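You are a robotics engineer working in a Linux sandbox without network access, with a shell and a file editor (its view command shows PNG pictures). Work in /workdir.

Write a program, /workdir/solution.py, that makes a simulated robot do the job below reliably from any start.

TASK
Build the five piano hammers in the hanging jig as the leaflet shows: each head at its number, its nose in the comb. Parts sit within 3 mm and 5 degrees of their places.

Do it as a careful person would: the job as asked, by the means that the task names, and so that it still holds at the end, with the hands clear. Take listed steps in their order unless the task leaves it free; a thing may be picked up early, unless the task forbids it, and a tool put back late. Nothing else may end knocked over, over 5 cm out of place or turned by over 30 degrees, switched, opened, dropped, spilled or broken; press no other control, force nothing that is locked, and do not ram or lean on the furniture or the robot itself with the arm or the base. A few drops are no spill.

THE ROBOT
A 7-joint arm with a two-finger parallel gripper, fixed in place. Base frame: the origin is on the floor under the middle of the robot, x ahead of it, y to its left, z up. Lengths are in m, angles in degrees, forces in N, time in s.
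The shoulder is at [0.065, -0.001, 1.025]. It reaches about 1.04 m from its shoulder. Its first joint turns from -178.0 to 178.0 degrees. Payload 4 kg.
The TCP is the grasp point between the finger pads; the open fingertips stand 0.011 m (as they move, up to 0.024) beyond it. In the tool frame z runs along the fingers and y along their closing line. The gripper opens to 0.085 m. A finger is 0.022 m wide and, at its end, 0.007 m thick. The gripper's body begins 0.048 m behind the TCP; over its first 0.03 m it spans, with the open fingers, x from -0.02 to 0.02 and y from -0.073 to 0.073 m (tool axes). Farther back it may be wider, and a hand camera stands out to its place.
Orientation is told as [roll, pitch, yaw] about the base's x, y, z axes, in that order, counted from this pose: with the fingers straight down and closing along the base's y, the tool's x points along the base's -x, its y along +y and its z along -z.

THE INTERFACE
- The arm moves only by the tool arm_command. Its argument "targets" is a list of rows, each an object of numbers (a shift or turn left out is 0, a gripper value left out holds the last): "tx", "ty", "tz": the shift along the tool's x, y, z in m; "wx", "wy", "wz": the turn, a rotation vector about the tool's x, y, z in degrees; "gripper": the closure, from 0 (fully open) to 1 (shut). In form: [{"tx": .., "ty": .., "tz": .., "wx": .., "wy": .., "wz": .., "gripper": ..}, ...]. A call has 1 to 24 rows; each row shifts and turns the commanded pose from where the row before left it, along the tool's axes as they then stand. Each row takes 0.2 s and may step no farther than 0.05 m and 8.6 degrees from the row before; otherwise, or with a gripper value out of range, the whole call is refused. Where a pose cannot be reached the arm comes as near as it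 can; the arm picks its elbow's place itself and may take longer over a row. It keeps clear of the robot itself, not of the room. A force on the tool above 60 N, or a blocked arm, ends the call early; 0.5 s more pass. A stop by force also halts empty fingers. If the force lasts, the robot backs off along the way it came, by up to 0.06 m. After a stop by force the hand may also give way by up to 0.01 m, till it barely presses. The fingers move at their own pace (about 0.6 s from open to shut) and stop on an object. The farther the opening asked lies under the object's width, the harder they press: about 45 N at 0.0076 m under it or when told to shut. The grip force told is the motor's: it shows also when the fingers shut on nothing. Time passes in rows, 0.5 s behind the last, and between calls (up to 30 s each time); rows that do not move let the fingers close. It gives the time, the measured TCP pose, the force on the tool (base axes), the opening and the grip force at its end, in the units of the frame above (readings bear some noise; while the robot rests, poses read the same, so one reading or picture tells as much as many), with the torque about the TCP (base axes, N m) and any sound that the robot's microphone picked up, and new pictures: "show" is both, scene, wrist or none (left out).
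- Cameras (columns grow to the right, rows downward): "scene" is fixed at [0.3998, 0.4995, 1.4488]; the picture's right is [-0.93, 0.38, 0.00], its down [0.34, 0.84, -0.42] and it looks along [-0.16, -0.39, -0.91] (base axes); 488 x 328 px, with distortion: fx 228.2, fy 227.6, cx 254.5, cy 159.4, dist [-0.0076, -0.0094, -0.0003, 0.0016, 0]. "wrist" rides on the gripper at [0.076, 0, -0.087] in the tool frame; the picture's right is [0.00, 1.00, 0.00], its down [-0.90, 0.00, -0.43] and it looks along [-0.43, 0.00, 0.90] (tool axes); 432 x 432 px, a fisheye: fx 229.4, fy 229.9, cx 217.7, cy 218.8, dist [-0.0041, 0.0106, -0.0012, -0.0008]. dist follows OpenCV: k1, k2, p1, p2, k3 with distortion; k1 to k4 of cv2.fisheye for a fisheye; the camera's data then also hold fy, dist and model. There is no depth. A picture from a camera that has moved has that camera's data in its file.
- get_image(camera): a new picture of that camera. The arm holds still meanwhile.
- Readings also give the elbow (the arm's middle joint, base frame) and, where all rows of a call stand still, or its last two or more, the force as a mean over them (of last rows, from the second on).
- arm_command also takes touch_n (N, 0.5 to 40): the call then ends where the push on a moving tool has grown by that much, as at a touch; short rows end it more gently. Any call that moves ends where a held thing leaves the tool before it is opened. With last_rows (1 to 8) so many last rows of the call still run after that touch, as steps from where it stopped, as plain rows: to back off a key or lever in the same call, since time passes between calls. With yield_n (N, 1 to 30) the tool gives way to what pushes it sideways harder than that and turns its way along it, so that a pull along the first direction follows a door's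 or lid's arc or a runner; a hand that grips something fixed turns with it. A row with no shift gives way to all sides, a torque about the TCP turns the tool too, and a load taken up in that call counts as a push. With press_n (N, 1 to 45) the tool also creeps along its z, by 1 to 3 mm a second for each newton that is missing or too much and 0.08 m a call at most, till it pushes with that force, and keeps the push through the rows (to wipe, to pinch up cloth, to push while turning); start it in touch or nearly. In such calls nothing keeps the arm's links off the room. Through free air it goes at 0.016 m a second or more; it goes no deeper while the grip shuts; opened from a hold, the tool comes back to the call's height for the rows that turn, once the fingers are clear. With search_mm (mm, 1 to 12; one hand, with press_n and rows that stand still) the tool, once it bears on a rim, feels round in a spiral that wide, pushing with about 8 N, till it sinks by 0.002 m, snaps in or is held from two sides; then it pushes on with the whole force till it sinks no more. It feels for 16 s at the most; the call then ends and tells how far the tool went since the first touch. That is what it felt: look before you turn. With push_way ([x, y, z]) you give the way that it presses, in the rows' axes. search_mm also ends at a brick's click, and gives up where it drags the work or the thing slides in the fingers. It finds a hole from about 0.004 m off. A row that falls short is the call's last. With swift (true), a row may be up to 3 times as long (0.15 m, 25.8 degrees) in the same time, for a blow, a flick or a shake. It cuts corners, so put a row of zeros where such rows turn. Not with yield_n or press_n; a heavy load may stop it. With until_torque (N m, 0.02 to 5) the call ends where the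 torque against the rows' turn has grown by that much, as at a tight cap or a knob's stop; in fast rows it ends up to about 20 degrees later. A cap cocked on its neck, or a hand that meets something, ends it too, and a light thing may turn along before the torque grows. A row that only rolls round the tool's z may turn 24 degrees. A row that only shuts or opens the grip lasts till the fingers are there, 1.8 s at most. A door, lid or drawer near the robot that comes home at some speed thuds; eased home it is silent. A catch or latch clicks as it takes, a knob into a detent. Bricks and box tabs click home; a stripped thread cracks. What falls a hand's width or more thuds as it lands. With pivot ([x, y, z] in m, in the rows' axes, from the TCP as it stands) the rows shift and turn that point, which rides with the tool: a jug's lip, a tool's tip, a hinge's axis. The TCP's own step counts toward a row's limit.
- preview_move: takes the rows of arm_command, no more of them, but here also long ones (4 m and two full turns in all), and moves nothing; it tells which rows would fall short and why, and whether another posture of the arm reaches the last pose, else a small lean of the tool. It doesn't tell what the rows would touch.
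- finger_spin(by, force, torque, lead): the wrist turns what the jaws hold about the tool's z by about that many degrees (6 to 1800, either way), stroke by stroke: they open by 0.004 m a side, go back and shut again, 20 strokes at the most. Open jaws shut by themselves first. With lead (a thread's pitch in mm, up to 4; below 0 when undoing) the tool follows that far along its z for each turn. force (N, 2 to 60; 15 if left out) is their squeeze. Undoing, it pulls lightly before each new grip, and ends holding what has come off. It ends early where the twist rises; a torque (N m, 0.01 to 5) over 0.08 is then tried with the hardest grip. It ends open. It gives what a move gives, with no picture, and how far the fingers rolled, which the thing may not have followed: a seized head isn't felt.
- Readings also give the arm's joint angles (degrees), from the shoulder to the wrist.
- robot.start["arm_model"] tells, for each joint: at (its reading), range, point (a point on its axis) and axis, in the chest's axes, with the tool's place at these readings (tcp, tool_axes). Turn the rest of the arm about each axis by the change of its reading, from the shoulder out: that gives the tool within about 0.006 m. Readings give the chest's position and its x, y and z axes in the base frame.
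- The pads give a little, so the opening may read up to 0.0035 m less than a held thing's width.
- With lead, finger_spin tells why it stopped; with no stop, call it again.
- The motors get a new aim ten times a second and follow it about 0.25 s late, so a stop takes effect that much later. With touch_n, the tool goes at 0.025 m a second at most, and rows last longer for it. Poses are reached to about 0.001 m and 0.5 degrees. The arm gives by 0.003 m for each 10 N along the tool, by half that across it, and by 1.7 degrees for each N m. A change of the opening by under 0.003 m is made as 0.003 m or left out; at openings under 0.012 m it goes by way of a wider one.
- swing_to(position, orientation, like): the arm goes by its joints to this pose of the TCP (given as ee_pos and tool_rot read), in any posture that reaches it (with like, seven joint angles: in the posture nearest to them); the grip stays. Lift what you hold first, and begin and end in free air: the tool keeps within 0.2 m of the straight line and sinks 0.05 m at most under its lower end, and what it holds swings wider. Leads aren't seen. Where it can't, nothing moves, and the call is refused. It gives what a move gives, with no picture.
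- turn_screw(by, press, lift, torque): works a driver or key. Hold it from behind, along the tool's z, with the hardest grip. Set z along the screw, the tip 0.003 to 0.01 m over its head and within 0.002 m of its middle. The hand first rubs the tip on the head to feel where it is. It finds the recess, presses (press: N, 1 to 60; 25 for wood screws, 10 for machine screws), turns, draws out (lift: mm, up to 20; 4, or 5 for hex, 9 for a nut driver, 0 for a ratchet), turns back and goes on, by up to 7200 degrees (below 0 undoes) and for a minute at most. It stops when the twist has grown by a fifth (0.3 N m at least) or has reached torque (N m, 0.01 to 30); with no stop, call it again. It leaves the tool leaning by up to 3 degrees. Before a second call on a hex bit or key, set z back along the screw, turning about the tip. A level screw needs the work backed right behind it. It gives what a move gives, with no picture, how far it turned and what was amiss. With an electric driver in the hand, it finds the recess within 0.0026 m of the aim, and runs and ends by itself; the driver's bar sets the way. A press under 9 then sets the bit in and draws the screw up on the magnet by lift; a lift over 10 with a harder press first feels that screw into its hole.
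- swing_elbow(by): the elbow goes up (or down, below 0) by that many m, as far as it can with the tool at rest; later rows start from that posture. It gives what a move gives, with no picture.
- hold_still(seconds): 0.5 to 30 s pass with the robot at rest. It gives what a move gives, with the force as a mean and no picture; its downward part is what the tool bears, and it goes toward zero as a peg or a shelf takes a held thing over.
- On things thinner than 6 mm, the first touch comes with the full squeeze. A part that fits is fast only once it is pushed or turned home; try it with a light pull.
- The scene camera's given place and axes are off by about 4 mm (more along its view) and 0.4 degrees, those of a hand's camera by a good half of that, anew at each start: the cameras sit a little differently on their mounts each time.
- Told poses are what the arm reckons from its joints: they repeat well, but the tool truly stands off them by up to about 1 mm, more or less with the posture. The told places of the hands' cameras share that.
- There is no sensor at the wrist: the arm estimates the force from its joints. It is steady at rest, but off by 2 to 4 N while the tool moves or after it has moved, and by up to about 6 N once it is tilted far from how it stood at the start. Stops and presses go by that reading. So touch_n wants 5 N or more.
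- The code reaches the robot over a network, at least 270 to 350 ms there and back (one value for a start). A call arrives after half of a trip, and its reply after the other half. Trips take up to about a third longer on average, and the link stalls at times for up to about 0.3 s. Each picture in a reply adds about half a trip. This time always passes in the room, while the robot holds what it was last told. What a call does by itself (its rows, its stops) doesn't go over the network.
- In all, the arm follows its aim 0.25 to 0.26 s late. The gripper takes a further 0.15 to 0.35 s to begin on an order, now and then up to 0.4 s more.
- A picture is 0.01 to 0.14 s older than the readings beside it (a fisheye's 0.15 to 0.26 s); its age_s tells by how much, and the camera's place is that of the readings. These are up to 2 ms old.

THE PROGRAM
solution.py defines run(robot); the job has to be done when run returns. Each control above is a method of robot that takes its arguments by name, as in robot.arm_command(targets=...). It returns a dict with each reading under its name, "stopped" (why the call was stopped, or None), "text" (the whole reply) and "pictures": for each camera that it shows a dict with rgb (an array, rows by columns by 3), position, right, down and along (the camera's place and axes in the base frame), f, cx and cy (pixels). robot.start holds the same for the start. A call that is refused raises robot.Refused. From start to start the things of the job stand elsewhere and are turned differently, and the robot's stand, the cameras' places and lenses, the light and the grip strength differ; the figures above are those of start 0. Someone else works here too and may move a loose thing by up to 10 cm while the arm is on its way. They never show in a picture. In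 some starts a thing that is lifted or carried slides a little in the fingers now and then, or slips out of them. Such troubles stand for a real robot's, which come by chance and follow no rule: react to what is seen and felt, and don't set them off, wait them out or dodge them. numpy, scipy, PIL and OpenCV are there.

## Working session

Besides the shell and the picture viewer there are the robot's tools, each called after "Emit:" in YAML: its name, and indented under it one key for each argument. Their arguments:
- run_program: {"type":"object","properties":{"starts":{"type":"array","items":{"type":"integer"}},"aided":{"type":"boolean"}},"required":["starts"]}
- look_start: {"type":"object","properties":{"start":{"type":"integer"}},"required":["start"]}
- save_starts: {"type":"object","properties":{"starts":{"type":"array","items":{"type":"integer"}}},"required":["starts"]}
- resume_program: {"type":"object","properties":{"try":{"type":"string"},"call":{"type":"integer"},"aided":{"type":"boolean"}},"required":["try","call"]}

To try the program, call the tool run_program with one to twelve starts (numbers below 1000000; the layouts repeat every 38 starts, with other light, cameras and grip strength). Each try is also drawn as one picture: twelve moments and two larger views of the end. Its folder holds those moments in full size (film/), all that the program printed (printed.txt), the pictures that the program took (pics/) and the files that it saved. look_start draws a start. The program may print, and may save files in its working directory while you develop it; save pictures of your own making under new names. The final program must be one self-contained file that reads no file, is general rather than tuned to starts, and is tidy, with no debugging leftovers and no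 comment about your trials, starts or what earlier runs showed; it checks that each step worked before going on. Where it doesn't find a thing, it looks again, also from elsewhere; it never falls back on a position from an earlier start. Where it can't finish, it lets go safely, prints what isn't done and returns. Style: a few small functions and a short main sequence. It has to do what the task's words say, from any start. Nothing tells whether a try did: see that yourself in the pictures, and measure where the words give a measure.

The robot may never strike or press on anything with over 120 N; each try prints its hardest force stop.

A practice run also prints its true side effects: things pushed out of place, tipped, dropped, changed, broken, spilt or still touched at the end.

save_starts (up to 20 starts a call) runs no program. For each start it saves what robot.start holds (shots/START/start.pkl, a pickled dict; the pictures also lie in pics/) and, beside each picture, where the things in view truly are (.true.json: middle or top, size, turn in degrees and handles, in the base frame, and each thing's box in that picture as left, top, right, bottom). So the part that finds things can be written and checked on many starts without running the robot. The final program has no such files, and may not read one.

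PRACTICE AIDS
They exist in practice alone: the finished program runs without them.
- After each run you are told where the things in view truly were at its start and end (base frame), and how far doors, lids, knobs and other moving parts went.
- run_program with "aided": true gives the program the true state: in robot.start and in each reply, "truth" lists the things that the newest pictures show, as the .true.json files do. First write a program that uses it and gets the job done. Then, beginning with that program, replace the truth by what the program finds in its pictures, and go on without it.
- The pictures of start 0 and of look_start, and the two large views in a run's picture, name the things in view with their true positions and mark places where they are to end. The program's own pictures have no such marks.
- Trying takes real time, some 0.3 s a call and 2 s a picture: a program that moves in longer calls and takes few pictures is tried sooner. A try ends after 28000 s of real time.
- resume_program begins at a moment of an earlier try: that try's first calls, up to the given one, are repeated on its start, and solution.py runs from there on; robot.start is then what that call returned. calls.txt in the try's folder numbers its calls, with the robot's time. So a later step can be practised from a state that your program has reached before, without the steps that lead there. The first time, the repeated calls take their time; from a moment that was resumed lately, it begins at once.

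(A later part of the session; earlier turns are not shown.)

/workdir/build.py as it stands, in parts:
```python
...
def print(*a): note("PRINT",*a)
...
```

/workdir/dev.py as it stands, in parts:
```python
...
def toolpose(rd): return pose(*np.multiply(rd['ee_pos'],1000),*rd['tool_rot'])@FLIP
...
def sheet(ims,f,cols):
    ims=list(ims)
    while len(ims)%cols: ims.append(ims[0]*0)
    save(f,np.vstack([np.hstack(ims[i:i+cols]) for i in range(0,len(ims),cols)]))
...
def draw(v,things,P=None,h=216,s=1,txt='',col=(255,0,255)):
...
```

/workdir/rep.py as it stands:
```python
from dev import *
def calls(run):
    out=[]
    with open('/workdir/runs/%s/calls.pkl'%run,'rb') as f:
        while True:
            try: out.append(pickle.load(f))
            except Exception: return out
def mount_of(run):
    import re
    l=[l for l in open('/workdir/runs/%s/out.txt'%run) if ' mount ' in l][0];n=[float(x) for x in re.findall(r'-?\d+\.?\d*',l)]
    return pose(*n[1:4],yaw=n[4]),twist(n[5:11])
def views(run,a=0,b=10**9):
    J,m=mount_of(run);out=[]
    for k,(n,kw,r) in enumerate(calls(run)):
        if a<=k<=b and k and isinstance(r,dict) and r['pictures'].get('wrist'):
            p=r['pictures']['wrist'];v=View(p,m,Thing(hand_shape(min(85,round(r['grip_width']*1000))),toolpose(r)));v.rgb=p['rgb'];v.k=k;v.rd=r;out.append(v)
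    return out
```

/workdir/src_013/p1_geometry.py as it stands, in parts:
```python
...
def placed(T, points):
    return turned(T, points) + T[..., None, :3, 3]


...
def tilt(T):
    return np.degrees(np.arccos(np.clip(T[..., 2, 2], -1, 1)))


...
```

View /workdir/v/a.png

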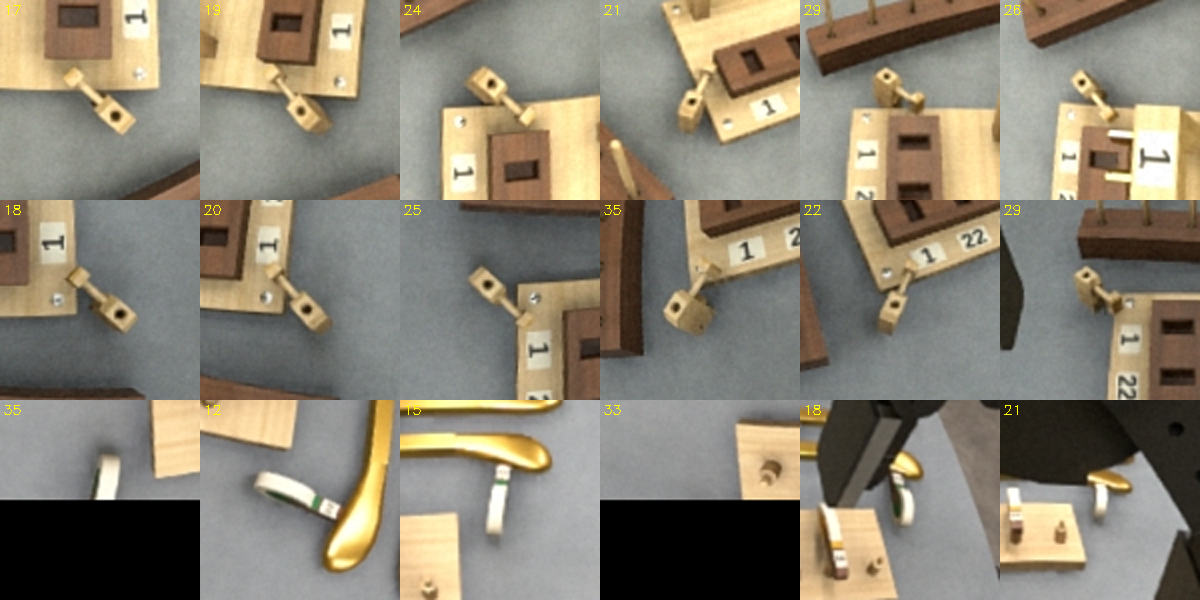

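```bash
cd /workdir && cat st/*.log; f(){ grep -v "^\[[0-9]*\]    \(fit\|unmoved\)" runs/013_start$1/out.txt | grep -v found | awk -F'[][]' -v a=$2 -v b=$3 '$2>=a && $2<=b' | cut -c1-140; }; echo == 4; f 4 268 342; 
```

```text
== 4
[275]   inspect [-2.1 -1.1  2.5 -0.7  0.8  0. ] low 8.4
[278]   at [-0.4 -0.2 -0.1  0.1 -0.1 -0.1]
[279]   gripped 0.0055 force [3.9, 2.2, -0.3]
[286]   load [ 0.1  0.1  0.  -0.2  0.1  0. ] 0.60 alt [-22.7   0.    0.8   0.1   8.7  -0. ] 0.27
[286]   jig [ 0.13  0.12 -0.3  -0.    0.    0.05] 0.75
[286]   under [ 0.2  -0.81  0.87 -0.6  -0.52 -0.56] mouth [ 0.01 -0.58  0.87] 0.76
[287]   load [-0.5  0.  -0.3 -0.1 -0.6 -0. ] 0.57 alt [ 20.2  -0.   -1.6   0.3 -17.5  -0. ] 0.52
[287]   jig [ 0.14  0.16 -0.31 -0.    0.    0.03] 0.74
[287]   under [ 0.38 -0.83  0.9  -0.55 -0.8  -0.77] mouth [ 0.08 -0.62  0.9 ] 0.78
[288]   at [ 0.4  0.2  0.2 -0.2  0.2  0.1]
[289]    press 3 behind 1.9 [430.9 204.8] [2.0, 1.9, 3.3] 
[290]    press 6 behind 4.6 [431.4 205. ] [1.3, 1.8, 9.3] 
[291]   short 15.8
[296]   load [ 0.1 -0.2 -0.1 -0.1 -0.1 -0. ] 0.56 alt [ 10.8  -0.1 -10.    0.1 -11.8  -0.1] 0.58
[296]   jig [ 0.17  0.13 -0.34 -0.    0.    0.04] 0.76
[296]   under [ 0.61 -0.68  0.95 -0.52 -0.86 -0.57] mouth [ 0.28 -0.48  0.94] 0.76
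[297]   load [ 0.2 -0.  -0.  -0.1 -0.2 -0. ] 0.50 alt [ 19.3   0.   -2.2   0.3 -16.5  -0.1] 0.47
[297]   jig [ 0.16  0.1  -0.3  -0.    0.    0.05] 0.75
[297]   under [ 0.73 -0.61  0.91 -0.45 -0.99 -0.57] mouth [ 0.35 -0.43  0.9 ] 0.77
[298]   at [ 0.5 -0.  -0.1 -0.3 -0.  -0.5]
[299]    press 3 behind 2.0 [431.4 205.1] [2.2, 1.1, 4.4] 
[300]    press 6 behind 4.7 [431.6 205. ] [1.6, 1.2, 9.6] 
[301]   short 15.6
[306]   load [ 0.1 -0.1 -0.  -0.1  0.  -0. ] 0.58 alt [-20.6   0.1  -8.3  -0.   10.2   0.1] 0.36
[306]   jig [ 0.21  0.03 -0.43 -0.    0.    0.03] 0.77
[306]   under [ 0.72 -0.7   1.01 -0.36 -1.14 -0.53] mouth [ 0.29 -0.56  1.01] 0.80
[307]   load [-0.1 -0.  -0.1 -0.1 -0.1 -0. ] 0.54 alt [ 18.7  -0.2   2.2   0.2 -17.5  -0.1] 0.49
[307]   jig [ 0.19  0.09 -0.39 -0.    0.    0.02] 0.75
[307]   under [ 0.8  -0.66  0.94 -0.29 -1.27 -0.54] mouth [ 0.31 -0.55  0.94] 0.79
[308]   at [ 0.8 -0.5 -0.3  0.  -0.2  0.1]
[309]    press 3 behind 2.1 [431. 206.] [1.1, -0.1, 3.9] 
[310]    press 6 behind 4.8 [431.4 206.1] [0.8, -0.1, 9.2] 
[311]   short 15.5
[316]   load [ 0.1 -0.3 -0.  -0.   0.1 -0. ] 0.58 alt [ 8.  -0.2 -7.2  0.  -3.6 -0. ] 0.65
[316]   jig [ 0.13  0.2  -0.42 -0.    0.    0.06] 0.76
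[316]   under [ 0.97 -0.74  0.96 -0.23 -1.42 -0.83] mouth [ 0.42 -0.65  0.95] 0.78
[317]   load [ 0.1  0.1 -0.  -0.  -0.1 -0. ] 0.52 alt [ 20.4  -0.1  -0.7   0.  -17.5  -0.2] 0.51
[317]   jig [ 0.22  0.18 -0.42 -0.    0.    0.05] 0.75
[317]   under [ 1.05 -0.69  0.95 -0.14 -1.57 -0.96] mouth [ 0.44 -0.63  0.94] 0.78
[318]   at [-0.1  0.2 -0.2  0.3  0.2  0. ]
[319]    press 3 behind 1.9 [432.6 203.8] [0.6, -1.1, 3.9] 
[320]    press 6 behind 4.6 [432.9 203.6] [0.1, -1.0, 9.3] 
[321]   short 15.4
[326]   load [ 0.   0.1 -0.  -0.1 -0.1 -0. ] 0.58 alt [  8.4   0.1   2.3   0.1 -13.6  -0.2] 0.53
[326]   jig [ 0.18  0.1  -0.36 -0.    0.    0.03] 0.74
[326]   under [ 0.94 -0.52  0.9  -0.1  -1.67 -0.65] mouth [ 0.3  -0.47  0.89] 0.79
[327]   load [ 0.1 -0.2  0.   0.   0.1 -0. ] 0.50 alt [ 27.   -0.2  -1.    0.1 -19.4  -0.3] 0.56
[327]   jig [ 0.23  0.09 -0.44 -0.    0.    0.04] 0.74
[327]   under [ 0.99 -0.48  0.99 -0.01 -1.76 -0.63] mouth [ 0.32 -0.48  0.98] 0.79
[328]   at [ 0.1 -0.4 -0.9  0.1  0.1  0.5]
[329]    press 3 behind 2.6 [433.4 205.4] [1.0, 0.9, 3.7] 
[330]    press 6 behind 5.3 [433.8 205.4] [0.6, 1.0, 9.3] 
[331]   short 15.4
[336]   load [ 0.  -0.1 -0.   0.1  0.  -0. ] 0.63 alt [ 19.6  -0.2  -4.2   0.1 -16.8  -0.2] 0.49
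[336]   jig [ 0.28  0.12 -0.27 -0.    0.    0.03] 0.77
[336]   under [ 1.05 -0.43  0.83  0.01 -1.83 -0.33] mouth [ 0.34 -0.43  0.82] 0.78
[337]   load [ 0.2  0.1  0.  -0.  -0.1 -0. ] 0.54 alt [ 20.   -0.1   2.1   0.  -17.2  -0.2] 0.59
[337]   jig [ 0.32  0.17 -0.29 -0.    0.    0.02] 0.76
[337]   under [ 1.15 -0.47  0.86  0.04 -1.95 -0.51] mouth [ 0.41 -0.48  0.85] 0.78
[338]   at [-0.6  0.3 -0.5  0.1 -0.2 -0.2]
[339]    press 3 behind 1.9 [429.3 204.7] [1.0, -0.1, 6.0] 
[340]    press 6 behind 4.8 [429.5 204.4] [1.0, 0.0, 9.4] 
[341]   short 15.4
[342] PRINT shank 1: the shank 1 would not go in; looking again
```

```bash
cd /workdir && f(){ grep -v "^\[[0-9]*\]    \(fit\|unmoved\|press\)" runs/013_start$1/out.txt | grep -v found | awk -F'[][]' -v a=$2 -v b=$3 '$2>=a && $2<=b' | cut -c1-140; }; echo == 30; f 30 64 87; f 30 158 174; f 30 479 504; echo == 5; f 5 481 565; echo == 14; f 14 808 902; echo == 0; f 0 842 858
```

```text
== 30
[64]   seated [-0.5  0.7  1.  -0.2  0.1  0.1] 0.72
[64] fit butt 22 t 200.9 cost 0.3 0.5 lean 10 10
[74]   inspect [-0.6 -0.  -0.  -0.  -0.  -0.2] low -0.0
[77]   at [ 0.  -0.   0.9  0.1  0.  -0.2]
[78]   gripped 0.0121 force [-1.5, 0.5, 0.8]
[81]   off [ -2.9  -0.9 -10.9  -0.1  -0.   -0.1] [32.2, 69.6, 3.3, 1.3, -11.7, 102.9, -126.8]
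[82]   off [-2.2 -1.4 -5.6 -0.3  0.1 -0.1] [32.2, 69.3, 3.3, 1.1, -11.8, 103.2, -126.9]
[83]   off [-0.9 -1.8 -1.7 -0.5  0.4 -0. ] [32.4, 68.8, 12.6, 1.2, -21.1, 103.4, -126.9]
[83] PRINT butt 22: a pose could not be reached; looking again
[87]   stopped: stopped in row 1: the held thing left the tool; the commanded pose is now the measured one
[87] PRINT butt 22: the butt slipped out of the fingers; looking again
[158]   board 0.68 flipped 0.44
[158] fit butt 22 t 537.8 cost 0.5 0.7 lean 10 10
[167]   inspect [ 0.1  0.2  0.  -0.   0.  -0.4] low 0.0
[170]   at [-0.1 -0.   0.4  0.2  0.1 -0. ]
[171]   gripped 0.0121 force [-1.5, -0.6, 0.7]
[174]   stopped: the held thing left the tool; the commanded pose is now the measured one
[174] PRINT butt 22: the butt slipped out of the fingers; looking again
[479] set aside head 44 w 10.6 cost 0.3 0.7 lean 4 5 to [ 205. -290.   14.] tilt 0
[486]   inspect [-0.4 -0.1  1.8 -1.1  0.5 -0. ] low 2.3
[489]   at [ 0.4  0.3  0.8 -0.2 -0.3  0.3]
[490]   gripped 0.0109 force [0.3, 0.4, 1.0]
[497]   stopped: stopped in row 4: the force on the tool changed by as much as was asked; the commanded pose now lies on the row's line, as 
[497] PRINT butt 44: the hand was stopped: stopped in row 4: the force on the tool changed by as much as was asked; the commanded pose now l
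[504]   stopped: stopped in row 4: the force on the tool changed by as much as was asked; the commanded pose now lies on the row's line, as 
[504] PRINT butt 44: the hand was stopped: stopped in row 4: the force on the tool changed by as much as was asked; the commanded pose now l
== 5
[481]   seated [-0.1  0.3 -0.5 -0.2 -0.1  0. ] 0.74
[481] set aside shank w 5.7 cost 3.8 6.0 lean 5 0 to [130. 250.   5.] tilt 90
[488]   inspect [-0.5  0.2  1.2 -0.1  0.5  0.6] low 0.9
[491]   at [-0.9 -0.1  0.8 -0.3 -0.1 -0.1]
[492]   gripped 0.0051 force [-1.2, -1.9, -1.5]
[506] fit shank 88 t 1293.3 cost 13.0 14.6 lean 19 70
[514]   inspect [ 1.2 -0.3  0.7 -0.   0.3 -0.7] low -1.6
[517]   at [-0.8 -0.7  0.5 -0.2  0.2 -0.1]
[518]   gripped 0.0 force [1.3, -1.2, 2.6]
[519] PRINT shank 88: the fingers missed the shank; looking again
[548]   board 0.70 flipped 0.49
[548] fit shank 88 t 1427.6 cost 13.3 14.9 lean 19 70
[557]   inspect [ 1.  -0.5 -1.1 -0.1 -0.1  0.3] low -0.9
[560]   at [-0.8  0.4  0.1  0.1  0.1  0.4]
[561]   gripped 0.0051 force [0.2, -0.6, -0.2]
[565]   stopped: the held thing left the tool; the commanded pose is now the measured one
[565] PRINT shank 88: the shank slipped out of the fingers; looking again
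== 14
[808]   board 0.69 flipped 0.51
[808] set aside shank w 5.7 cost 8.0 9.9 lean 0 0 to [160. 190.   3.] tilt 90
[814]   inspect [ 0.9 -0.4  0.7 -0.2  0.8 -0.3] low -2.3
[817]   at [-0.1  1.  -0.2  0.2 -0.1  0.3]
[818]   gripped 0.0 force [0.4, 0.0, 3.6]
[819] PRINT shank 66: the fingers missed the shank; looking again
[849]   board 0.70 flipped 0.51
[849] fit shank 66 t 2587.6 cost 14.7 16.2 lean 30 60
[856]   inspect [ 1.2 -1.5  1.2 -0.4 -0.5  0.3] low -1.3
[859]   at [-0.4 -0.2  0.4 -0.2 -0.1 -0.3]
[860]   gripped 0.0 force [-0.3, -0.4, 2.1]
[861] PRINT shank 66: the fingers missed the shank; looking again
[891]   board 0.70 flipped 0.52
[891] set aside shank w 5.7 cost 8.1 9.9 lean 1 0 to [160. 190.   3.] tilt 90
[897]   inspect [ 1.4  0.5 -1.1  0.   0.3  0. ] low -2.8
[900]   at [-0.4 -0.7  0.4 -0.1 -0.5 -0.5]
[901]   gripped 0.0 force [1.1, 1.6, 2.3]
[902] PRINT shank 66: the fingers missed the shank; looking again
== 0
[842] set aside head 22 w 14.4 cost 3.3 3.8 lean 1 0 to [-140.   10.    5.] tilt 90
[850]   inspect [-0.2  1.1  0.4  0.1  0.  -2. ] low 0.2
[853]   at [-0.5 -0.8 -0.1  0.2  0.   0. ]
[854]   gripped 0.0141 force [-0.2, 2.0, 1.8]
[858]   stopped: the held thing left the tool; the commanded pose is now the measured one
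[858] PRINT head 22: the head 22 slipped out of the fingers; looking again
[858] PRINT Stopped: gave up on head 22. Not done: head 22, head 44, head 66, head 88.
[858] END cpu 608
```

```bash
cd /workdir && export OMP_NUM_THREADS=1 OPENBLAS_NUM_THREADS=1; cat > slides.py <<'E'
from rep import *
for run in sys.argv[1:]:
    C=calls(run);held=False;first=None;n=0
    for k,(nm,kw,r) in enumerate(C):
        if not isinstance(r,dict) or not k: continue
        g=[row['gripper'] for row in kw.get('targets',[]) if 'gripper' in row]
        if g: held=g[0]==1;first=None;k0=k;n+=held
        if r['stopped'] and 'left' in r['stopped']: print(run,k,'LEFT; gripped at',k0,'pick no',n,nm,'z',r['ee_pos'][2],'w',r['grip_width'],r.get('sound'));held=False
        if held and r.get('truth') and r['pictures']:
            T=toolpose(r);c=[(norm(placed(inv(T),np.array([t['centre']])*1000)[0]-(0,0,25)),t) for t in r['truth'] if t['name'].startswith('hammer')]
            if not c: continue
            if first is None: d,t=min(c,key=lambda x:x[0]);name=t['name'];size=t['size']
            else:
                c=[x for x in c if x[1]['name']==name and x[1]['size']==size]
                if not c: continue
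                d,t=min(c,key=lambda x:norm(placed(inv(T),np.array([x[1]['centre']])*1000)[0]-first))
            p=placed(inv(T),np.array([t['centre']])*1000)[0]
            if first is None: first=p;tl=t['tilt']
            elif norm(p-first)>1.8: print(run,k,name,'gripped',k0,'moved',(p-first).round(1),'tilt',tl,t['tilt']);first=p;tl=t['tilt']
    print(run,'picks',n)
E
python slides.py $(ls runs | grep 013); cat st/*.log; du -sh runs/013_start4/*
```

```text
013_start0 858 LEFT; gripped at 854 pick no 24 swing_to z 0.9543 w 0.0 None
013_start0 picks 24
013_start11 picks 5
013_start14 307 hammer shank gripped 290 moved [1.9 0.5 0.1] tilt 1 2
013_start14 319 hammer shank gripped 290 moved [ 3.1 -0.3 -1.1] tilt 2 6
013_start14 picks 18
013_start19 picks 15
013_start2 picks 2
013_start3 picks 7
013_start30 87 LEFT; gripped at 78 pick no 2 arm_command z 0.8376 w 0.0 None
013_start30 174 LEFT; gripped at 171 pick no 3 swing_to z 0.9569 w 0.0 None
013_start30 picks 9
013_start37 picks 21
013_start4 picks 16
013_start5 565 LEFT; gripped at 561 pick no 16 swing_to z 1.0576 w 0.0 None
013_start5 picks 25
013_start6 picks 11
013_start9 picks 0
013_start9 1 45 84
141M	runs/013_start4/calls.pkl
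20K	runs/013_start4/calls.txt
2.8M	runs/013_start4/film
1.3M	runs/013_start4/film.png
40K	runs/013_start4/out.txt
70M	runs/013_start4/pics
0	runs/013_start4/printed.txt
72K	runs/013_start4/solution.py
```

```bash
cd /workdir && export OMP_NUM_THREADS=1 OPENBLAS_NUM_THREADS=1; cat > show.py <<'E'
from rep import *
run=sys.argv[1];C=calls(run)
for k in range(int(sys.argv[2]),int(sys.argv[3])+1):
    nm,kw,r=C[k]
    if isinstance(r,str): print(k,nm,kw,r);continue
    T=toolpose(r)
    print(k,nm[:5],len(kw.get('targets',[])),{a:b for a,b in kw.items() if a not in('targets','like','position','orientation')},'t%.0f'%r['t'],T[:3,3].round(1),'lean %.0f'%(180-tilt(T)),'w%.1f'%(r['grip_width']*1000),r['wrist_force'],np.round(r['joint angles']).astype(int),(r['stopped'] or '')[:30])
    if r['pictures'] and sys.argv[4:]:
        for t in r.get('truth',[]):
            if t['name'].startswith('hammer') and norm(np.multiply(t['centre'],1000)-T[:3,3])<float(sys.argv[4]): print('      ',t['name'],t['centre'],t['yaw'],t['tilt'],t['foot_top_z'])
E
python show.py 013_start30 479 504 70; python show.py 013_start4 721 739 70
```

```text
479 arm_c 3 {'show': 'wrist'} t1720 [667.7 -79.6 828.3] lean 5 w26.4 [0.5, 2.1, -1.8] [  -4   55    6   59   -2   70 -142] 
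480 arm_c 5 {} t1744 [668.1 -79.8 955.6] lean 5 w26.4 [-1.3, 1.4, -0.7] [  -4   50    7   47   -2   88 -141] 
481 swing 0 {} t1746 [664.5 -82.9 955.1] lean 4 w26.4 [-0.4, 0.6, -1.2] [ -10   44   -1   58   -3   76 -140] 
482 arm_c 3 {'show': 'wrist'} t1747 [664.5 -82.9 955.1] lean 4 w26.4 [-0.4, 0.5, -1.2] [ -10   44   -1   58   -3   76 -140] 
483 arm_c 5 {} t1750 [663.8 -82.2 823.4] lean 4 w26.4 [-0.3, 1.2, -0.4] [  -9   51    0   69   -4   58 -138] 
484 arm_c 3 {'show': 'wrist'} t1752 [ 679.8 -109.2  823.6] lean 4 w26.4 [-0.2, 1.0, 0.4] [ -12   54    0   63   -4   61 -136] 
485 arm_c 4 {'show': 'wrist'} t1754 [649.6 -56.5 823.9] lean 4 w26.4 [0.4, -1.0, -0.6] [  -7   49    0   74   -3   55 -141] 
486 arm_c 3 {'show': 'wrist'} t1755 [664.5 -83.  823.2] lean 4 w26.4 [0.7, 1.9, -0.7] [ -10   51    0   69   -3   58 -138] 
487 arm_c 4 {'touch_n': 10} t1760 [664.  -82.7 800.2] lean 3 w26.4 [0.4, 1.8, 1.1] [  -9   52    1   70   -3   55 -139] 
488 arm_c 4 {'touch_n': 10} t1762 [663.9 -82.7 774.2] lean 3 w26.4 [0.8, 1.9, 0.1] [  -8   55    1   71   -4   52 -139] 
489 arm_c 2 {'touch_n': 10} t1763 [664.4 -83.  771.2] lean 3 w26.4 [0.9, 1.1, 1.5] [  -8   55    1   71   -3   52 -139] 
490 arm_c 3 {} t1765 [664.3 -83.  771. ] lean 3 w10.9 [0.3, 0.4, 1.0] [  -8   55    1   71   -3   52 -139] 
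491 arm_c 4 {} t1767 [664.1 -83.3 800.3] lean 3 w10.9 [-1.4, -0.2, -2.2] [  -9   53    0   70   -2   55 -140] 
492 arm_c 5 {} t1769 [663.4 -83.3 955.3] lean 3 w10.9 [-1.2, 1.7, -1.3] [  -8   43    2   59   -3   76 -140] 
493 swing 0 {} t1771 [668.3 -80.7 953.8] lean 5 w10.9 [-0.6, 1.2, -0.1] [  -4   50    4   46    0   88 -143] 
494 arm_c 3 {'show': 'wrist'} t1772 [668.  -80.7 955.7] lean 5 w10.9 [-0.3, 2.8, -1.6] [  -5   50    4   46    0   88 -142] 
       hammer head [0.684, -0.071, 0.925] -61.0 16 [0.901, 0.949]
495 arm_c 5 {} t1775 [668.8 -80.2 828.9] lean 5 w10.9 [-1.3, 1.1, -0.3] [  -4   56    5   58   -1   70 -143] 
496 arm_c 4 {'touch_n': 8} t1777 [669.2 -80.  803.8] lean 5 w10.9 [0.2, 1.8, -0.5] [  -4   58    5   58   -2   68 -142] 
497 arm_c 4 {'touch_n': 8} t1779 [669.  -80.5 789.9] lean 5 w10.9 [-0.5, 0.3, 0.0] [  -4   59    5   59   -2   67 -143] stopped in row 4: the force on
498 arm_c 3 {} t1780 [669.2 -80.4 802.3] lean 5 w10.9 [-0.7, 3.1, -2.7] [  -4   58    6   58   -2   68 -142] 
499 arm_c 5 {} t1782 [667.2 -81.  956.4] lean 5 w10.9 [-1.5, 0.8, -0.8] [  -4   49    7   47   -2   88 -141] 
500 swing 0 {} t1784 [668.5 -79.7 954.8] lean 5 w10.9 [-0.9, 1.0, -0.6] [  -4   50    7   45   -2   89 -142] 
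501 arm_c 3 {'show': 'wrist'} t1786 [669.4 -81.3 955.3] lean 5 w10.9 [-0.2, -0.2, -0.2] [  -4   50    7   45   -2   89 -142] 
       hammer head [0.685, -0.071, 0.924] -60.0 16 [0.9, 0.949]
502 arm_c 5 {} t1789 [668.3 -80.1 828.9] lean 5 w10.9 [-1.4, 1.7, -2.7] [  -3   56    6   58   -2   71 -142] 
503 arm_c 4 {'touch_n': 8} t1791 [668.1 -80.  803.6] lean 5 w10.9 [-0.8, 1.3, 0.7] [  -3   57    6   59   -2   68 -142] 
504 arm_c 4 {'touch_n': 8} t1793 [669.  -80.3 789.7] lean 5 w10.9 [-0.9, 0.8, 1.5] [  -3   58    7   59   -3   66 -142] stopped in row 4: the force on
721 arm_c 3 {'show': 'wrist'} t1800 [314.8 374.5 822.8] lean 0 w26.5 [2.7, -0.5, 0.9] [ 44  37 -17 102  14  43 142] 
722 arm_c 5 {} t1814 [315.6 373.1 956.2] lean 1 w26.5 [3.3, -1.0, 2.1] [ 42  26 -20  92   9  63 146] 
723 swing 0 {} t1815 [314.3 373.9 955.5] lean 2 w26.5 [0.8, -1.4, 0.8] [ 45  24 -16  94   8  61 147] 
724 arm_c 3 {'show': 'wrist'} t1817 [313.7 373.  954.3] lean 2 w26.5 [1.1, -1.8, -0.7] [ 45  24 -16  94   9  61 146] 
725 arm_c 5 {} t1819 [313.8 373.6 824.2] lean 1 w26.5 [2.4, -2.4, -0.8] [ 47  36 -13 104  13  41 143] 
726 arm_c 3 {'show': 'wrist'} t1820 [330.1 347.9 823.5] lean 2 w26.5 [2.5, -1.3, -0.5] [ 44  35 -13 106  14  39 146] 
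727 arm_c 4 {'show': 'wrist'} t1822 [299.1 399.5 824.1] lean 2 w26.5 [1.1, -4.2, 0.3] [ 51  37 -13 101  14  42 138] 
728 arm_c 3 {'show': 'wrist'} t1824 [314.2 374.3 823.1] lean 1 w26.5 [2.7, -2.3, -0.6] [ 46  36 -14 104  14  41 142] 
729 arm_c 4 {'touch_n': 10} t1828 [314.4 372.5 798.2] lean 2 w26.5 [2.2, -2.7, 2.2] [ 48  38 -12 106  14  36 142] 
730 arm_c 4 {'touch_n': 10} t1830 [314.8 373.4 772.4] lean 2 w26.5 [3.2, -2.3, -0.4] [ 48  41 -11 106  15  32 141] 
731 arm_c 2 {'touch_n': 10} t1832 [314.5 373.  768.4] lean 1 w26.5 [2.4, -4.3, 0.4] [ 48  42 -11 106  15  32 141] 
732 arm_c 3 {} t1833 [314.5 373.  768.5] lean 1 w11.3 [2.3, -4.3, 0.4] [ 48  42 -11 106  15  32 141] 
733 arm_c 4 {} t1835 [313.9 372.9 798.8] lean 1 w11.3 [1.8, -2.1, 0.3] [ 47  38 -13 105  14  37 142] 
734 arm_c 5 {} t1837 [315.  373.1 955.1] lean 2 w10.9 [2.6, -1.4, 0.0] [ 44  24 -17  94   8  61 147] 
735 swing 0 {} t1838 [316.  374.5 955. ] lean 0 w10.9 [2.5, -3.1, -0.5] [ 44  26 -17  92   8  64 147] 
736 arm_c 3 {'show': 'wrist'} t1839 [314.9 373.7 955.4] lean 0 w10.9 [3.6, -2.1, 0.5] [ 44  25 -17  93   8  63 147] 
       hammer head [0.335, 0.385, 0.925] -60.0 18 [0.905, 0.945]
737 arm_c 5 {} t1842 [315.  375.  821.8] lean 0 w10.9 [1.5, -3.9, 1.4] [ 45  37 -15 103  13  42 142] 
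738 arm_c 4 {'touch_n': 8} t1844 [315.3 374.1 797. ] lean 0 w10.9 [1.2, -4.7, 1.8] [ 46  40 -15 103  14  39 141] 
739 arm_c 4 {'touch_n': 8} t1846 [315.2 373.9 785.2] lean 0 w10.9 [1.7, -1.7, 1.5] [ 46  41 -14 104  16  37 140] stopped in row 4: the force on
```

```bash
cd /workdir && export OMP_NUM_THREADS=1 OPENBLAS_NUM_THREADS=1; cat > slides.py <<'E'
from rep import *
for run in sys.argv[1:]:
    C=calls(run);held=False;first=None;n=0;last=[]
    for k,(nm,kw,r) in enumerate(C):
        if not isinstance(r,dict) or not k: continue
        g=[row['gripper'] for row in kw.get('targets',[]) if 'gripper' in row]
        T=toolpose(r);loc=lambda t:placed(inv(T),np.array([t['centre']])*1000)[0]
        if g:
            held=g[0]==1 and r['grip_width']>.002;k0=k;n+=held
            if held: t=min((t for t in last if t['name'].startswith('hammer')),key=lambda t:norm(loc(t)-(0,0,30)));name,size,first,tl=t['name'],t['size'],loc(t),t['tilt']
        if r['stopped'] and 'left' in r['stopped']: print(run,k,'LEFT; gripped at',k0,'pick no',n,name,nm,'z',r['ee_pos'][2]);held=False
        if r.get('truth') and r['pictures']:
            last=r['truth'];c=[t for t in last if held and t['name']==name and t['size']==size]
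            if c:
                t=min(c,key=lambda t:norm(loc(t)-first));p=loc(t)
                if norm(p-first)>2.2: print(run,k,name,'pick',n,'gripped',k0,'moved',(p-first).round(1),'tilt',tl,t['tilt']);first=p;tl=t['tilt']
    print(run,'picks',n)
E
python slides.py $(ls runs | grep 013); cat st/*.log
```

```text
013_start0 451 hammer shank pick 9 gripped 443 moved [-0.8 -0.8 -2. ] tilt 0 0
013_start0 858 LEFT; gripped at 854 pick no 24 hammer head swing_to z 0.9543
013_start0 picks 24
013_start11 picks 5
013_start14 48 hammer head pick 1 gripped 43 moved [ 0.6  2.4 -0.2] tilt 11 0
013_start14 307 hammer shank pick 9 gripped 290 moved [ 2.5 -1.2 -0.2] tilt 0 2
013_start14 319 hammer shank pick 9 gripped 290 moved [ 3.1 -0.3 -1.1] tilt 2 6
013_start14 picks 13
013_start19 457 hammer shank pick 10 gripped 450 moved [-0.3 -2.2 -0.6] tilt 0 0
013_start19 picks 15
013_start2 picks 2
013_start3 picks 7
013_start30 87 LEFT; gripped at 78 pick no 2 hammer butt arm_command z 0.8376
013_start30 174 LEFT; gripped at 171 pick no 3 hammer butt swing_to z 0.9569
013_start30 494 hammer head pick 9 gripped 490 moved [ 1.  -0.2  9. ] tilt 8 16
013_start30 picks 9
013_start37 152 hammer butt pick 4 gripped 145 moved [ 0.2 -2.4 -0.2] tilt 0 0
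013_start37 picks 21
013_start4 404 hammer shank pick 8 gripped 397 moved [ 0.3  1.7 -1.8] tilt 0 1
013_start4 736 hammer head pick 16 gripped 732 moved [ 0.3 -0.3  9.4] tilt 2 18
013_start4 picks 16
013_start5 565 LEFT; gripped at 561 pick no 15 hammer shank swing_to z 1.0576
013_start5 picks 24
013_start6 87 hammer head pick 1 gripped 83 moved [2.7 1.9 0.5] tilt 14 1
013_start6 115 hammer butt pick 2 gripped 110 moved [ 0.9  2.  -0. ] tilt 0 0
013_start6 183 hammer butt pick 4 gripped 176 moved [ 1.8 -1.7 -0.4] tilt 0 0
013_start6 249 hammer butt pick 6 gripped 245 moved [ 1.9  2.7 -0.2] tilt 0 1
013_start6 314 hammer butt pick 7 gripped 307 moved [ 1.2  2.4 -0.9] tilt 0 0
013_start6 411 hammer shank pick 10 gripped 404 moved [-1.2  3.4 -0.8] tilt 0 1
013_start6 picks 11
013_start9 picks 0
013_start9 1 45 84
```

```bash
cd /workdir && grep -h " mount " runs/013*/out.txt runs/012*/out.txt; ls runs | grep 013 | tr '\n' ' '; echo; grep -E "inspect|load|jig \[|short|seated" runs/013_start6/out.txt | cut -c1-80 | head -60; cat st/*.log; ps aux | grep replay | head
```

```text
[31] jig [480.3 169.4 740. ] 0.0 mount [-0.38 -1.92  2.26 -0.08  0.03 -0.15] support 0.79
[31] jig [429.3 169.8 740. ] 0.0 mount [-1.7   2.29 -6.76 -0.08  0.12  0.09] support 0.79
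[31] jig [ 169.9 -381.   740. ] -90.0 mount [ 0.56  2.38 -0.85  0.07 -0.02  0.03] support 0.77
[31] jig [ 119.9 -430.4  740. ] -90.0 mount [ 0.21  1.76  3.29  0.23  0.29 -0.02] support 0.80
[31] jig [430.1 220.4 740. ] -0.0 mount [ 1.14  2.25 -1.68 -0.28  0.03  0.  ] support 0.80
[30] jig [430.5 170.2 740. ] 0.0 mount [-1.27 -0.27 -2.81 -0.35  0.12 -0.08] support 0.78
[32] jig [480.5 219.5 740. ] -0.0 mount [ 2.04  2.44 -4.62 -0.06 -0.09  0.08] support 0.74
[31] jig [  70.7 -379.5  740. ] -89.9 mount [ 1.33 -2.43 -2.63  0.17 -0.01 -0.05] support 0.79
[31] jig [429.1 120.1 740. ] 0.1 mount [-0.52  1.89 -2.25 -0.11  0.08 -0.07] support 0.78
[30] jig [429.5  69.4 740. ] 0.0 mount [ 0.11 -0.41 -1.08  0.    0.03 -0.02] support 0.80
[34] jig [431.8 219.6 740. ] -0.0 mount [ 0.75 -1.14  2.13 -0.02  0.36 -0.2 ] support 0.75
[35] jig [466.6 282.4 740. ] 45.1 mount [-1.98  0.59 -1.59 -0.38  0.26 -0.34] support 0.77
[50] jig [430.  169.9 740. ] 0.0 mount [-1.34 -0.45 -5.29 -0.16  0.13 -0.09] support 0.81
013_start0 013_start11 013_start14 013_start19 013_start2 013_start3 013_start30 013_start37 013_start4 013_start5 013_start6 013_start9 
[4]    fit jig [456. 216. 821.] tilt 0 colour 0.51 edges 0.81 views 1
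[6]    fit jig [456. 216. 821.] tilt 0 colour 0.70 edges 0.80 views 2
[34] jig [431.8 219.6 740. ] -0.0 mount [ 0.75 -1.14  2.13 -0.02  0.36 -0.2 ] su
[43]   inspect [ 0.3 -0.2 -0.3  0.2 -0.2 -0.1] low 0.9
[79]   inspect [-0.1 -0.5 -1.   0.6  1.9  0.1] low -0.2
[106]   inspect [-0.3  0.   0.   0.  -0.  -0.2] low -0.0
[117]   load [-0.1 -0.3  0.7  0.1 -0.7  0.2] 0.63 alt [-4.8 -0.2  0.2  0.  16.  
[117]   jig [ 0.06 -0.08 -0.03  0.   -0.   -0.01] 0.83
[118]   load [-0.1 -0.1  0.4  0.  -0.2  0.2] 0.63 alt [-10.4  -0.4   7.2   0.1  
[118]   jig [ 0.01 -0.09  0.07  0.    0.    0.  ] 0.83
[125]   short 1.4
[130]   seated [ 0.1  0.2  0.3 -0.1 -0.4  0.1] 0.72
[138]   inspect [-0.  -0.1  0.   0.  -0.   0.1] low -0.0
[149]   load [-0.  -0.2  0.3  0.   0.1  0. ] 0.66 alt [-3.3 -0.2  2.2  0.1 13.7 
[149]   jig [-0.02  0.06  0.18  0.   -0.   -0.01] 0.84
[150]   load [ 0.  -0.1  0.3  0.  -0.3 -0. ] 0.58 alt [-6.3 -0.5  8.2  0.1  2.4 
[150]   jig [-0.04  0.1   0.25  0.    0.    0.  ] 0.83
[157]   short 0.1
[162]   seated [-0.8  0.4  1.4  0.3  0.3  0. ] 0.76
[172]   inspect [-0.1 -0.1  0.  -0.  -0.   0.2] low -0.0
[185]   load [ 0.1 -0.4  0.1  0.1  0.1  0.1] 0.62 alt [-4.9 -0.3  2.2  0.1 22.5 
[185]   jig [ 0.03  0.04  0.13  0.   -0.   -0.04] 0.83
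[186]   load [ 0.  -0.1  0.4  0.   0.1  0.2] 0.64 alt [-1.7 -0.1  2.3  0.   0.4 
[186]   jig [ 0.05  0.04  0.24  0.   -0.   -0.04] 0.81
[194]   short -0.1
[199]   seated [-0.   0.1  1.2 -0.2 -0.3 -0.2] 0.75
[207]   inspect [ 0.  -0.4  0.  -0.   0.   0.1] low 0.0
[218]   load [-0.1 -0.4  0.3  0.1  0.2  0.1] 0.55 alt [ 2.  -0.4  0.8  0.1 -2.  
[218]   jig [ 0.06  0.09  0.44  0.   -0.   -0.06] 0.77
[219]   load [-0.1 -0.1  0.4  0.1 -0.2  0.1] 0.55 alt [-3.7 -0.   3.4  0.   1.6 
[219]   jig [ 0.    0.03  0.49  0.   -0.   -0.07] 0.77
[227]   short -0.4
[232]   seated [-0.   0.   0.8 -0.  -0.3 -0. ] 0.80
[241]   inspect [-0.4 -0.4  0.  -0.   0.   0.2] low 0.0
[266]   inspect [ 1.6  0.5 -1.  -1.3  2.8  0.6] low 7.7
[303]   inspect [ 1.1 -0.2  0.   0.   0.  -0.4] low 0.0
[316]   load [ 0.  -0.2  0.6  0.  -0.4  0. ] 0.63 alt [  7.3  -0.1  -0.1   0.  -
[316]   jig [-0.13  0.08  0.63  0.   -0.   -0.04] 0.73
[317]   load [-0.3 -0.1  0.2  0.  -0.4  0.1] 0.56 alt [-3.5 -0.1  2.   0.   1.7 
[317]   jig [-0.14  0.07  0.68  0.   -0.   -0.05] 0.73
[324]   short 0.2
[329]   seated [ 0.8 -0.4 -0.5 -0.2 -0.4  0.3] 0.71
[337]   inspect [ 0.3 -0.6  0.5 -0.2 -0.2 -0.1] low 6.6
[348]   load [-0.1 -0.3 -0.1 -0.  -0.3 -0. ] 0.65 alt [-43.    0.8   4.4   0.1  
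[348]   jig [ 0.16 -0.05 -0.12  0.   -0.   -0.03] 0.78
[349]   load [ 0.2 -0.3  0.  -0.1  0.1 -0. ] 0.62 alt [-28.5   0.7  -0.2  -0.   
[349]   jig [ 0.18 -0.04 -0.02  0.   -0.   -0.03] 0.78
[356]   short 0.5
[361]   seated [-0.5 -0.3 -0.1  0.1 -0.2 -0. ] 0.74
[368]   inspect [ 0.9 -1.   0.5 -0.  -0.6  0.1] low 6.7
[380]   load [ 0.3 -0.4  0.   0.1  0.   0. ] 0.69 alt [-34.6  -0.7   1.1   0.   
[380]   jig [ 0.23 -0.09 -0.04  0.   -0.   -0.02] 0.77
[381]   load [ 0.1 -0.  -0.1 -0.  -0.3  0. ] 0.69 alt [-20.3   0.   -5.    0.   
[381]   jig [ 0.18 -0.14 -0.1   0.   -0.   -0.02] 0.77
[388]   short 0.3
[393]   seated [-0.7  0.2 -0.4 -0.  -0.1 -0. ] 0.74
[400]   inspect [-1.4 -1.8  0.2 -0.5  0.8 -0.2] low 6.3
[413]   load [ 0.3  0.   0.1 -0.1 -0.2 -0. ] 0.66 alt [ 4.5 -0.  -7.2  0.   0.8 
[413]   jig [ 0.14  0.1  -0.01  0.   -0.   -0.03] 0.75
[414]   load [ 0.3 -0.   0.1  0.1 -0.5  0. ] 0.69 alt [ 47.5  -0.   14.3  -0.1 -
013_start9 1 45 84
agent     4413  0.0  0.0   4320  2632 ?        S    19:24   0:00 grep replay
```

```bash
cd /workdir && export OMP_NUM_THREADS=1 OPENBLAS_NUM_THREADS=1; python show.py 013_start4 284 291 130; f(){ grep -v "^\[[0-9]*\]    \(fit\|unmoved\|press\)" runs/013_start$1/out.txt | grep -v found | awk -F'[][]' -v a=$2 -v b=$3 '$2>=a && $2<=b' | cut -c1-140; }; f 4 370 410; f 4 472 560; python - <<'E'
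from rep import *
V=views('013_start4',284,297)
P=(430,204,792)
sheet([draw(v,[],P,50,3,str(v.k)) for v in V],'a.png',4)
E
```

```text
284 arm_c 3 {'show': 'wrist'} t788 [455.1 189.4 953.3] lean 1 w5.5 [1.0, -0.2, 0.6] [  34   23   12   96   -4   62 -141] 
       hammer shank [0.456, 0.19, 0.888] -175.0 1 [0.831, 0.946]
285 arm_c 4 {'show': 'wrist'} t790 [402.6 218.6 953.8] lean 0 w5.5 [1.0, -0.5, -1.4] [  40   19   10  102   -4   59 -148] 
       hammer shank [0.404, 0.22, 0.889] -175.0 1 [0.831, 0.946]
286 arm_c 3 {'show': 'wrist'} t791 [429.4 204.2 952.9] lean 0 w5.5 [0.9, -0.1, 0.2] [  37   21   11   99   -5   61 -144] 
       hammer shank [0.43, 0.206, 0.888] -174.0 1 [0.831, 0.946]
287 arm_c 5 {'show': 'wrist', 'touch_n': 10} t795 [428.5 202.4 920. ] lean 0 w5.5 [1.5, -0.2, -0.2] [  36   23   11  103   -5   55 -143] 
       hammer shank [0.43, 0.204, 0.855] -174.0 1 [0.798, 0.913]
288 arm_c 2 {} t798 [430.7 204.4 915.4] lean 1 w5.5 [2.9, -0.3, 1.8] [  37   24   11  102   -5   55 -143] 
289 arm_c 2 {} t799 [430.9 204.8 914.3] lean 0 w5.5 [2.0, 1.9, 3.3] [  37   24   11  102   -5   54 -143] 
290 arm_c 2 {} t800 [431.4 205.  914. ] lean 0 w5.5 [1.3, 1.8, 9.3] [  36   24   11  102   -5   54 -143] 
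291 arm_c 2 {} t801 [431.2 204.5 914.3] lean 0 w5.5 [1.2, 1.1, 2.5] [  37   24   11  102   -5   54 -143] 
[385]   board 0.65 flipped 0.43
[385] fit shank 1 t 1018.4 cost 0.0 0.3 lean 0 0
[393]   inspect [-1.2  0.1 -1.5  0.3  0.9 -0. ] low 4.5
[396]   at [ 0.3 -0.1  0.5  0.5 -0.2  0.1]
[397]   gripped 0.0055 force [2.3, -2.1, 0.3]
[405]   load [ 0.1 -0.1  0.  -0.1  0.2  0. ] 0.55 alt [-16.8  -0.3  -2.6   0.1   2.1  -0. ] 0.37
[405]   jig [ 0.55  0.18 -0.35 -0.    0.    0.07] 0.72
[405]   under [ 1.07 -0.31  0.94  0.04 -1.95 -0.74] mouth [ 0.33 -0.32  0.93] 0.78
[406]   load [ 0.   0.3 -0.  -0.1 -0.1 -0. ] 0.58 SLID [-2.3  0.2 -1.7  0.2 -7.   0. ] 0.70
[406]   jig [ 0.46  0.14 -0.31 -0.    0.    0.04] 0.71
[406]   under [ 1.12 -0.27  0.93  0.07 -2.01 -0.63] mouth [ 0.35 -0.3   0.91] 0.77
[407]   at [ 0.5 -0.1 -0.1 -0.2  0.   0.1]
[472] PRINT shank 1: the shank 1 would not go in; looking again
[516]   board 0.65 flipped 0.44
[516] fit shank 1 t 1331.8 cost 0.0 0.3 lean 1 0
[523]   inspect [ 0.3  0.6 -0.3  0.5 -0.1  0. ] low 5.6
[526]   at [ 0.4 -0.1 -0.1 -0.3  0.   0. ]
[527]   gripped 0.0055 force [2.4, -0.2, 0.2]
[534]   load [-0.3  0.1 -0.1 -0.2 -0.2 -0. ] 0.64 alt [-14.4  -0.3   0.6   0.1   2.6  -0. ] 0.44
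[534]   jig [ 0.15  0.02 -0.48 -0.    0.    0.03] 0.75
[534]   under [ 1.44  0.16  1.24  0.46 -2.41 -1.25] mouth [ 0.52 -0.    1.22] 0.81
[535]   load [ 0.1  0.1  0.  -0.1  0.1 -0. ] 0.56 alt [ 21.   -0.   -1.2   0.3 -17.2  -0. ] 0.53
[535]   jig [ 0.22  0.11 -0.4  -0.    0.    0.03] 0.73
[535]   under [ 1.54  0.14  1.19  0.49 -2.51 -1.35] mouth [ 0.57 -0.04  1.17] 0.79
[536]   at [ 0.6  0.7 -0.6 -0.1  0.2  0.1]
[543]   short -0.2
[548]   seated [ 0.  -0.6  0.3 -0.  -0.   0. ] 0.76
[548] fit shank 22 t 1418.0 cost 0.0 0.3 lean 0 0
[555]   inspect [-0.5 -1.   0.2 -0.3 -0.   0. ] low 6.2
[558]   at [-0.9  1.  -0.1  0.   0.2  0.1]
[559]   gripped 0.0055 force [4.0, -0.2, 0.4]
```

View /workdir/v/a.png

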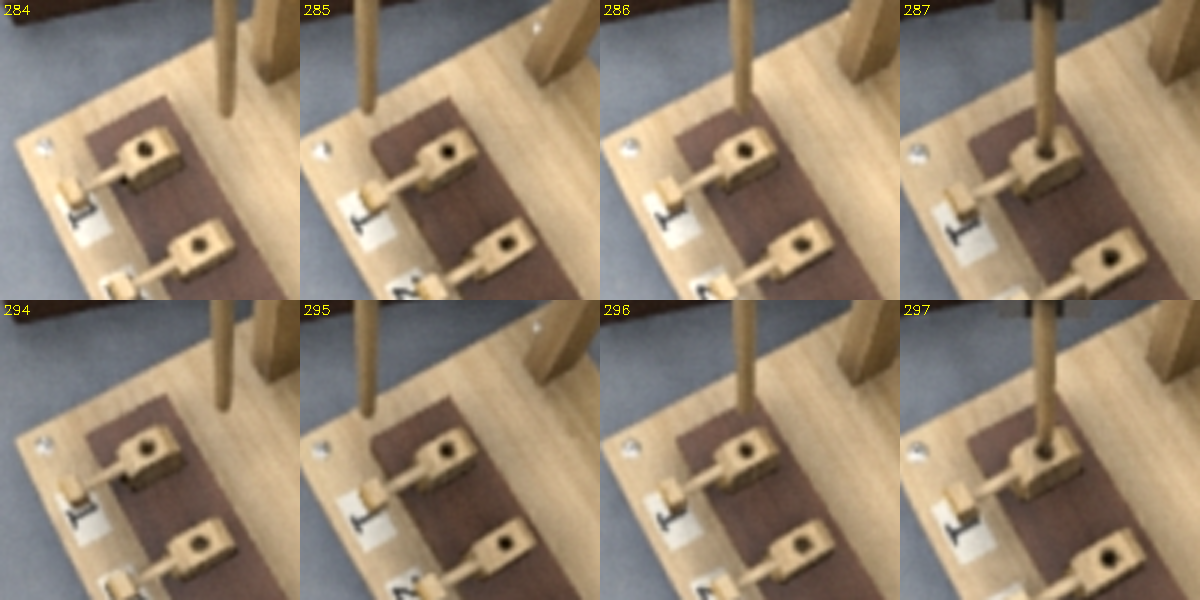

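```bash
cd /workdir && sleep 560; cat st/*.log
```

```text
013_start9 1 45 84
013_start11 9 221 202
013_start2 6 241 670
```

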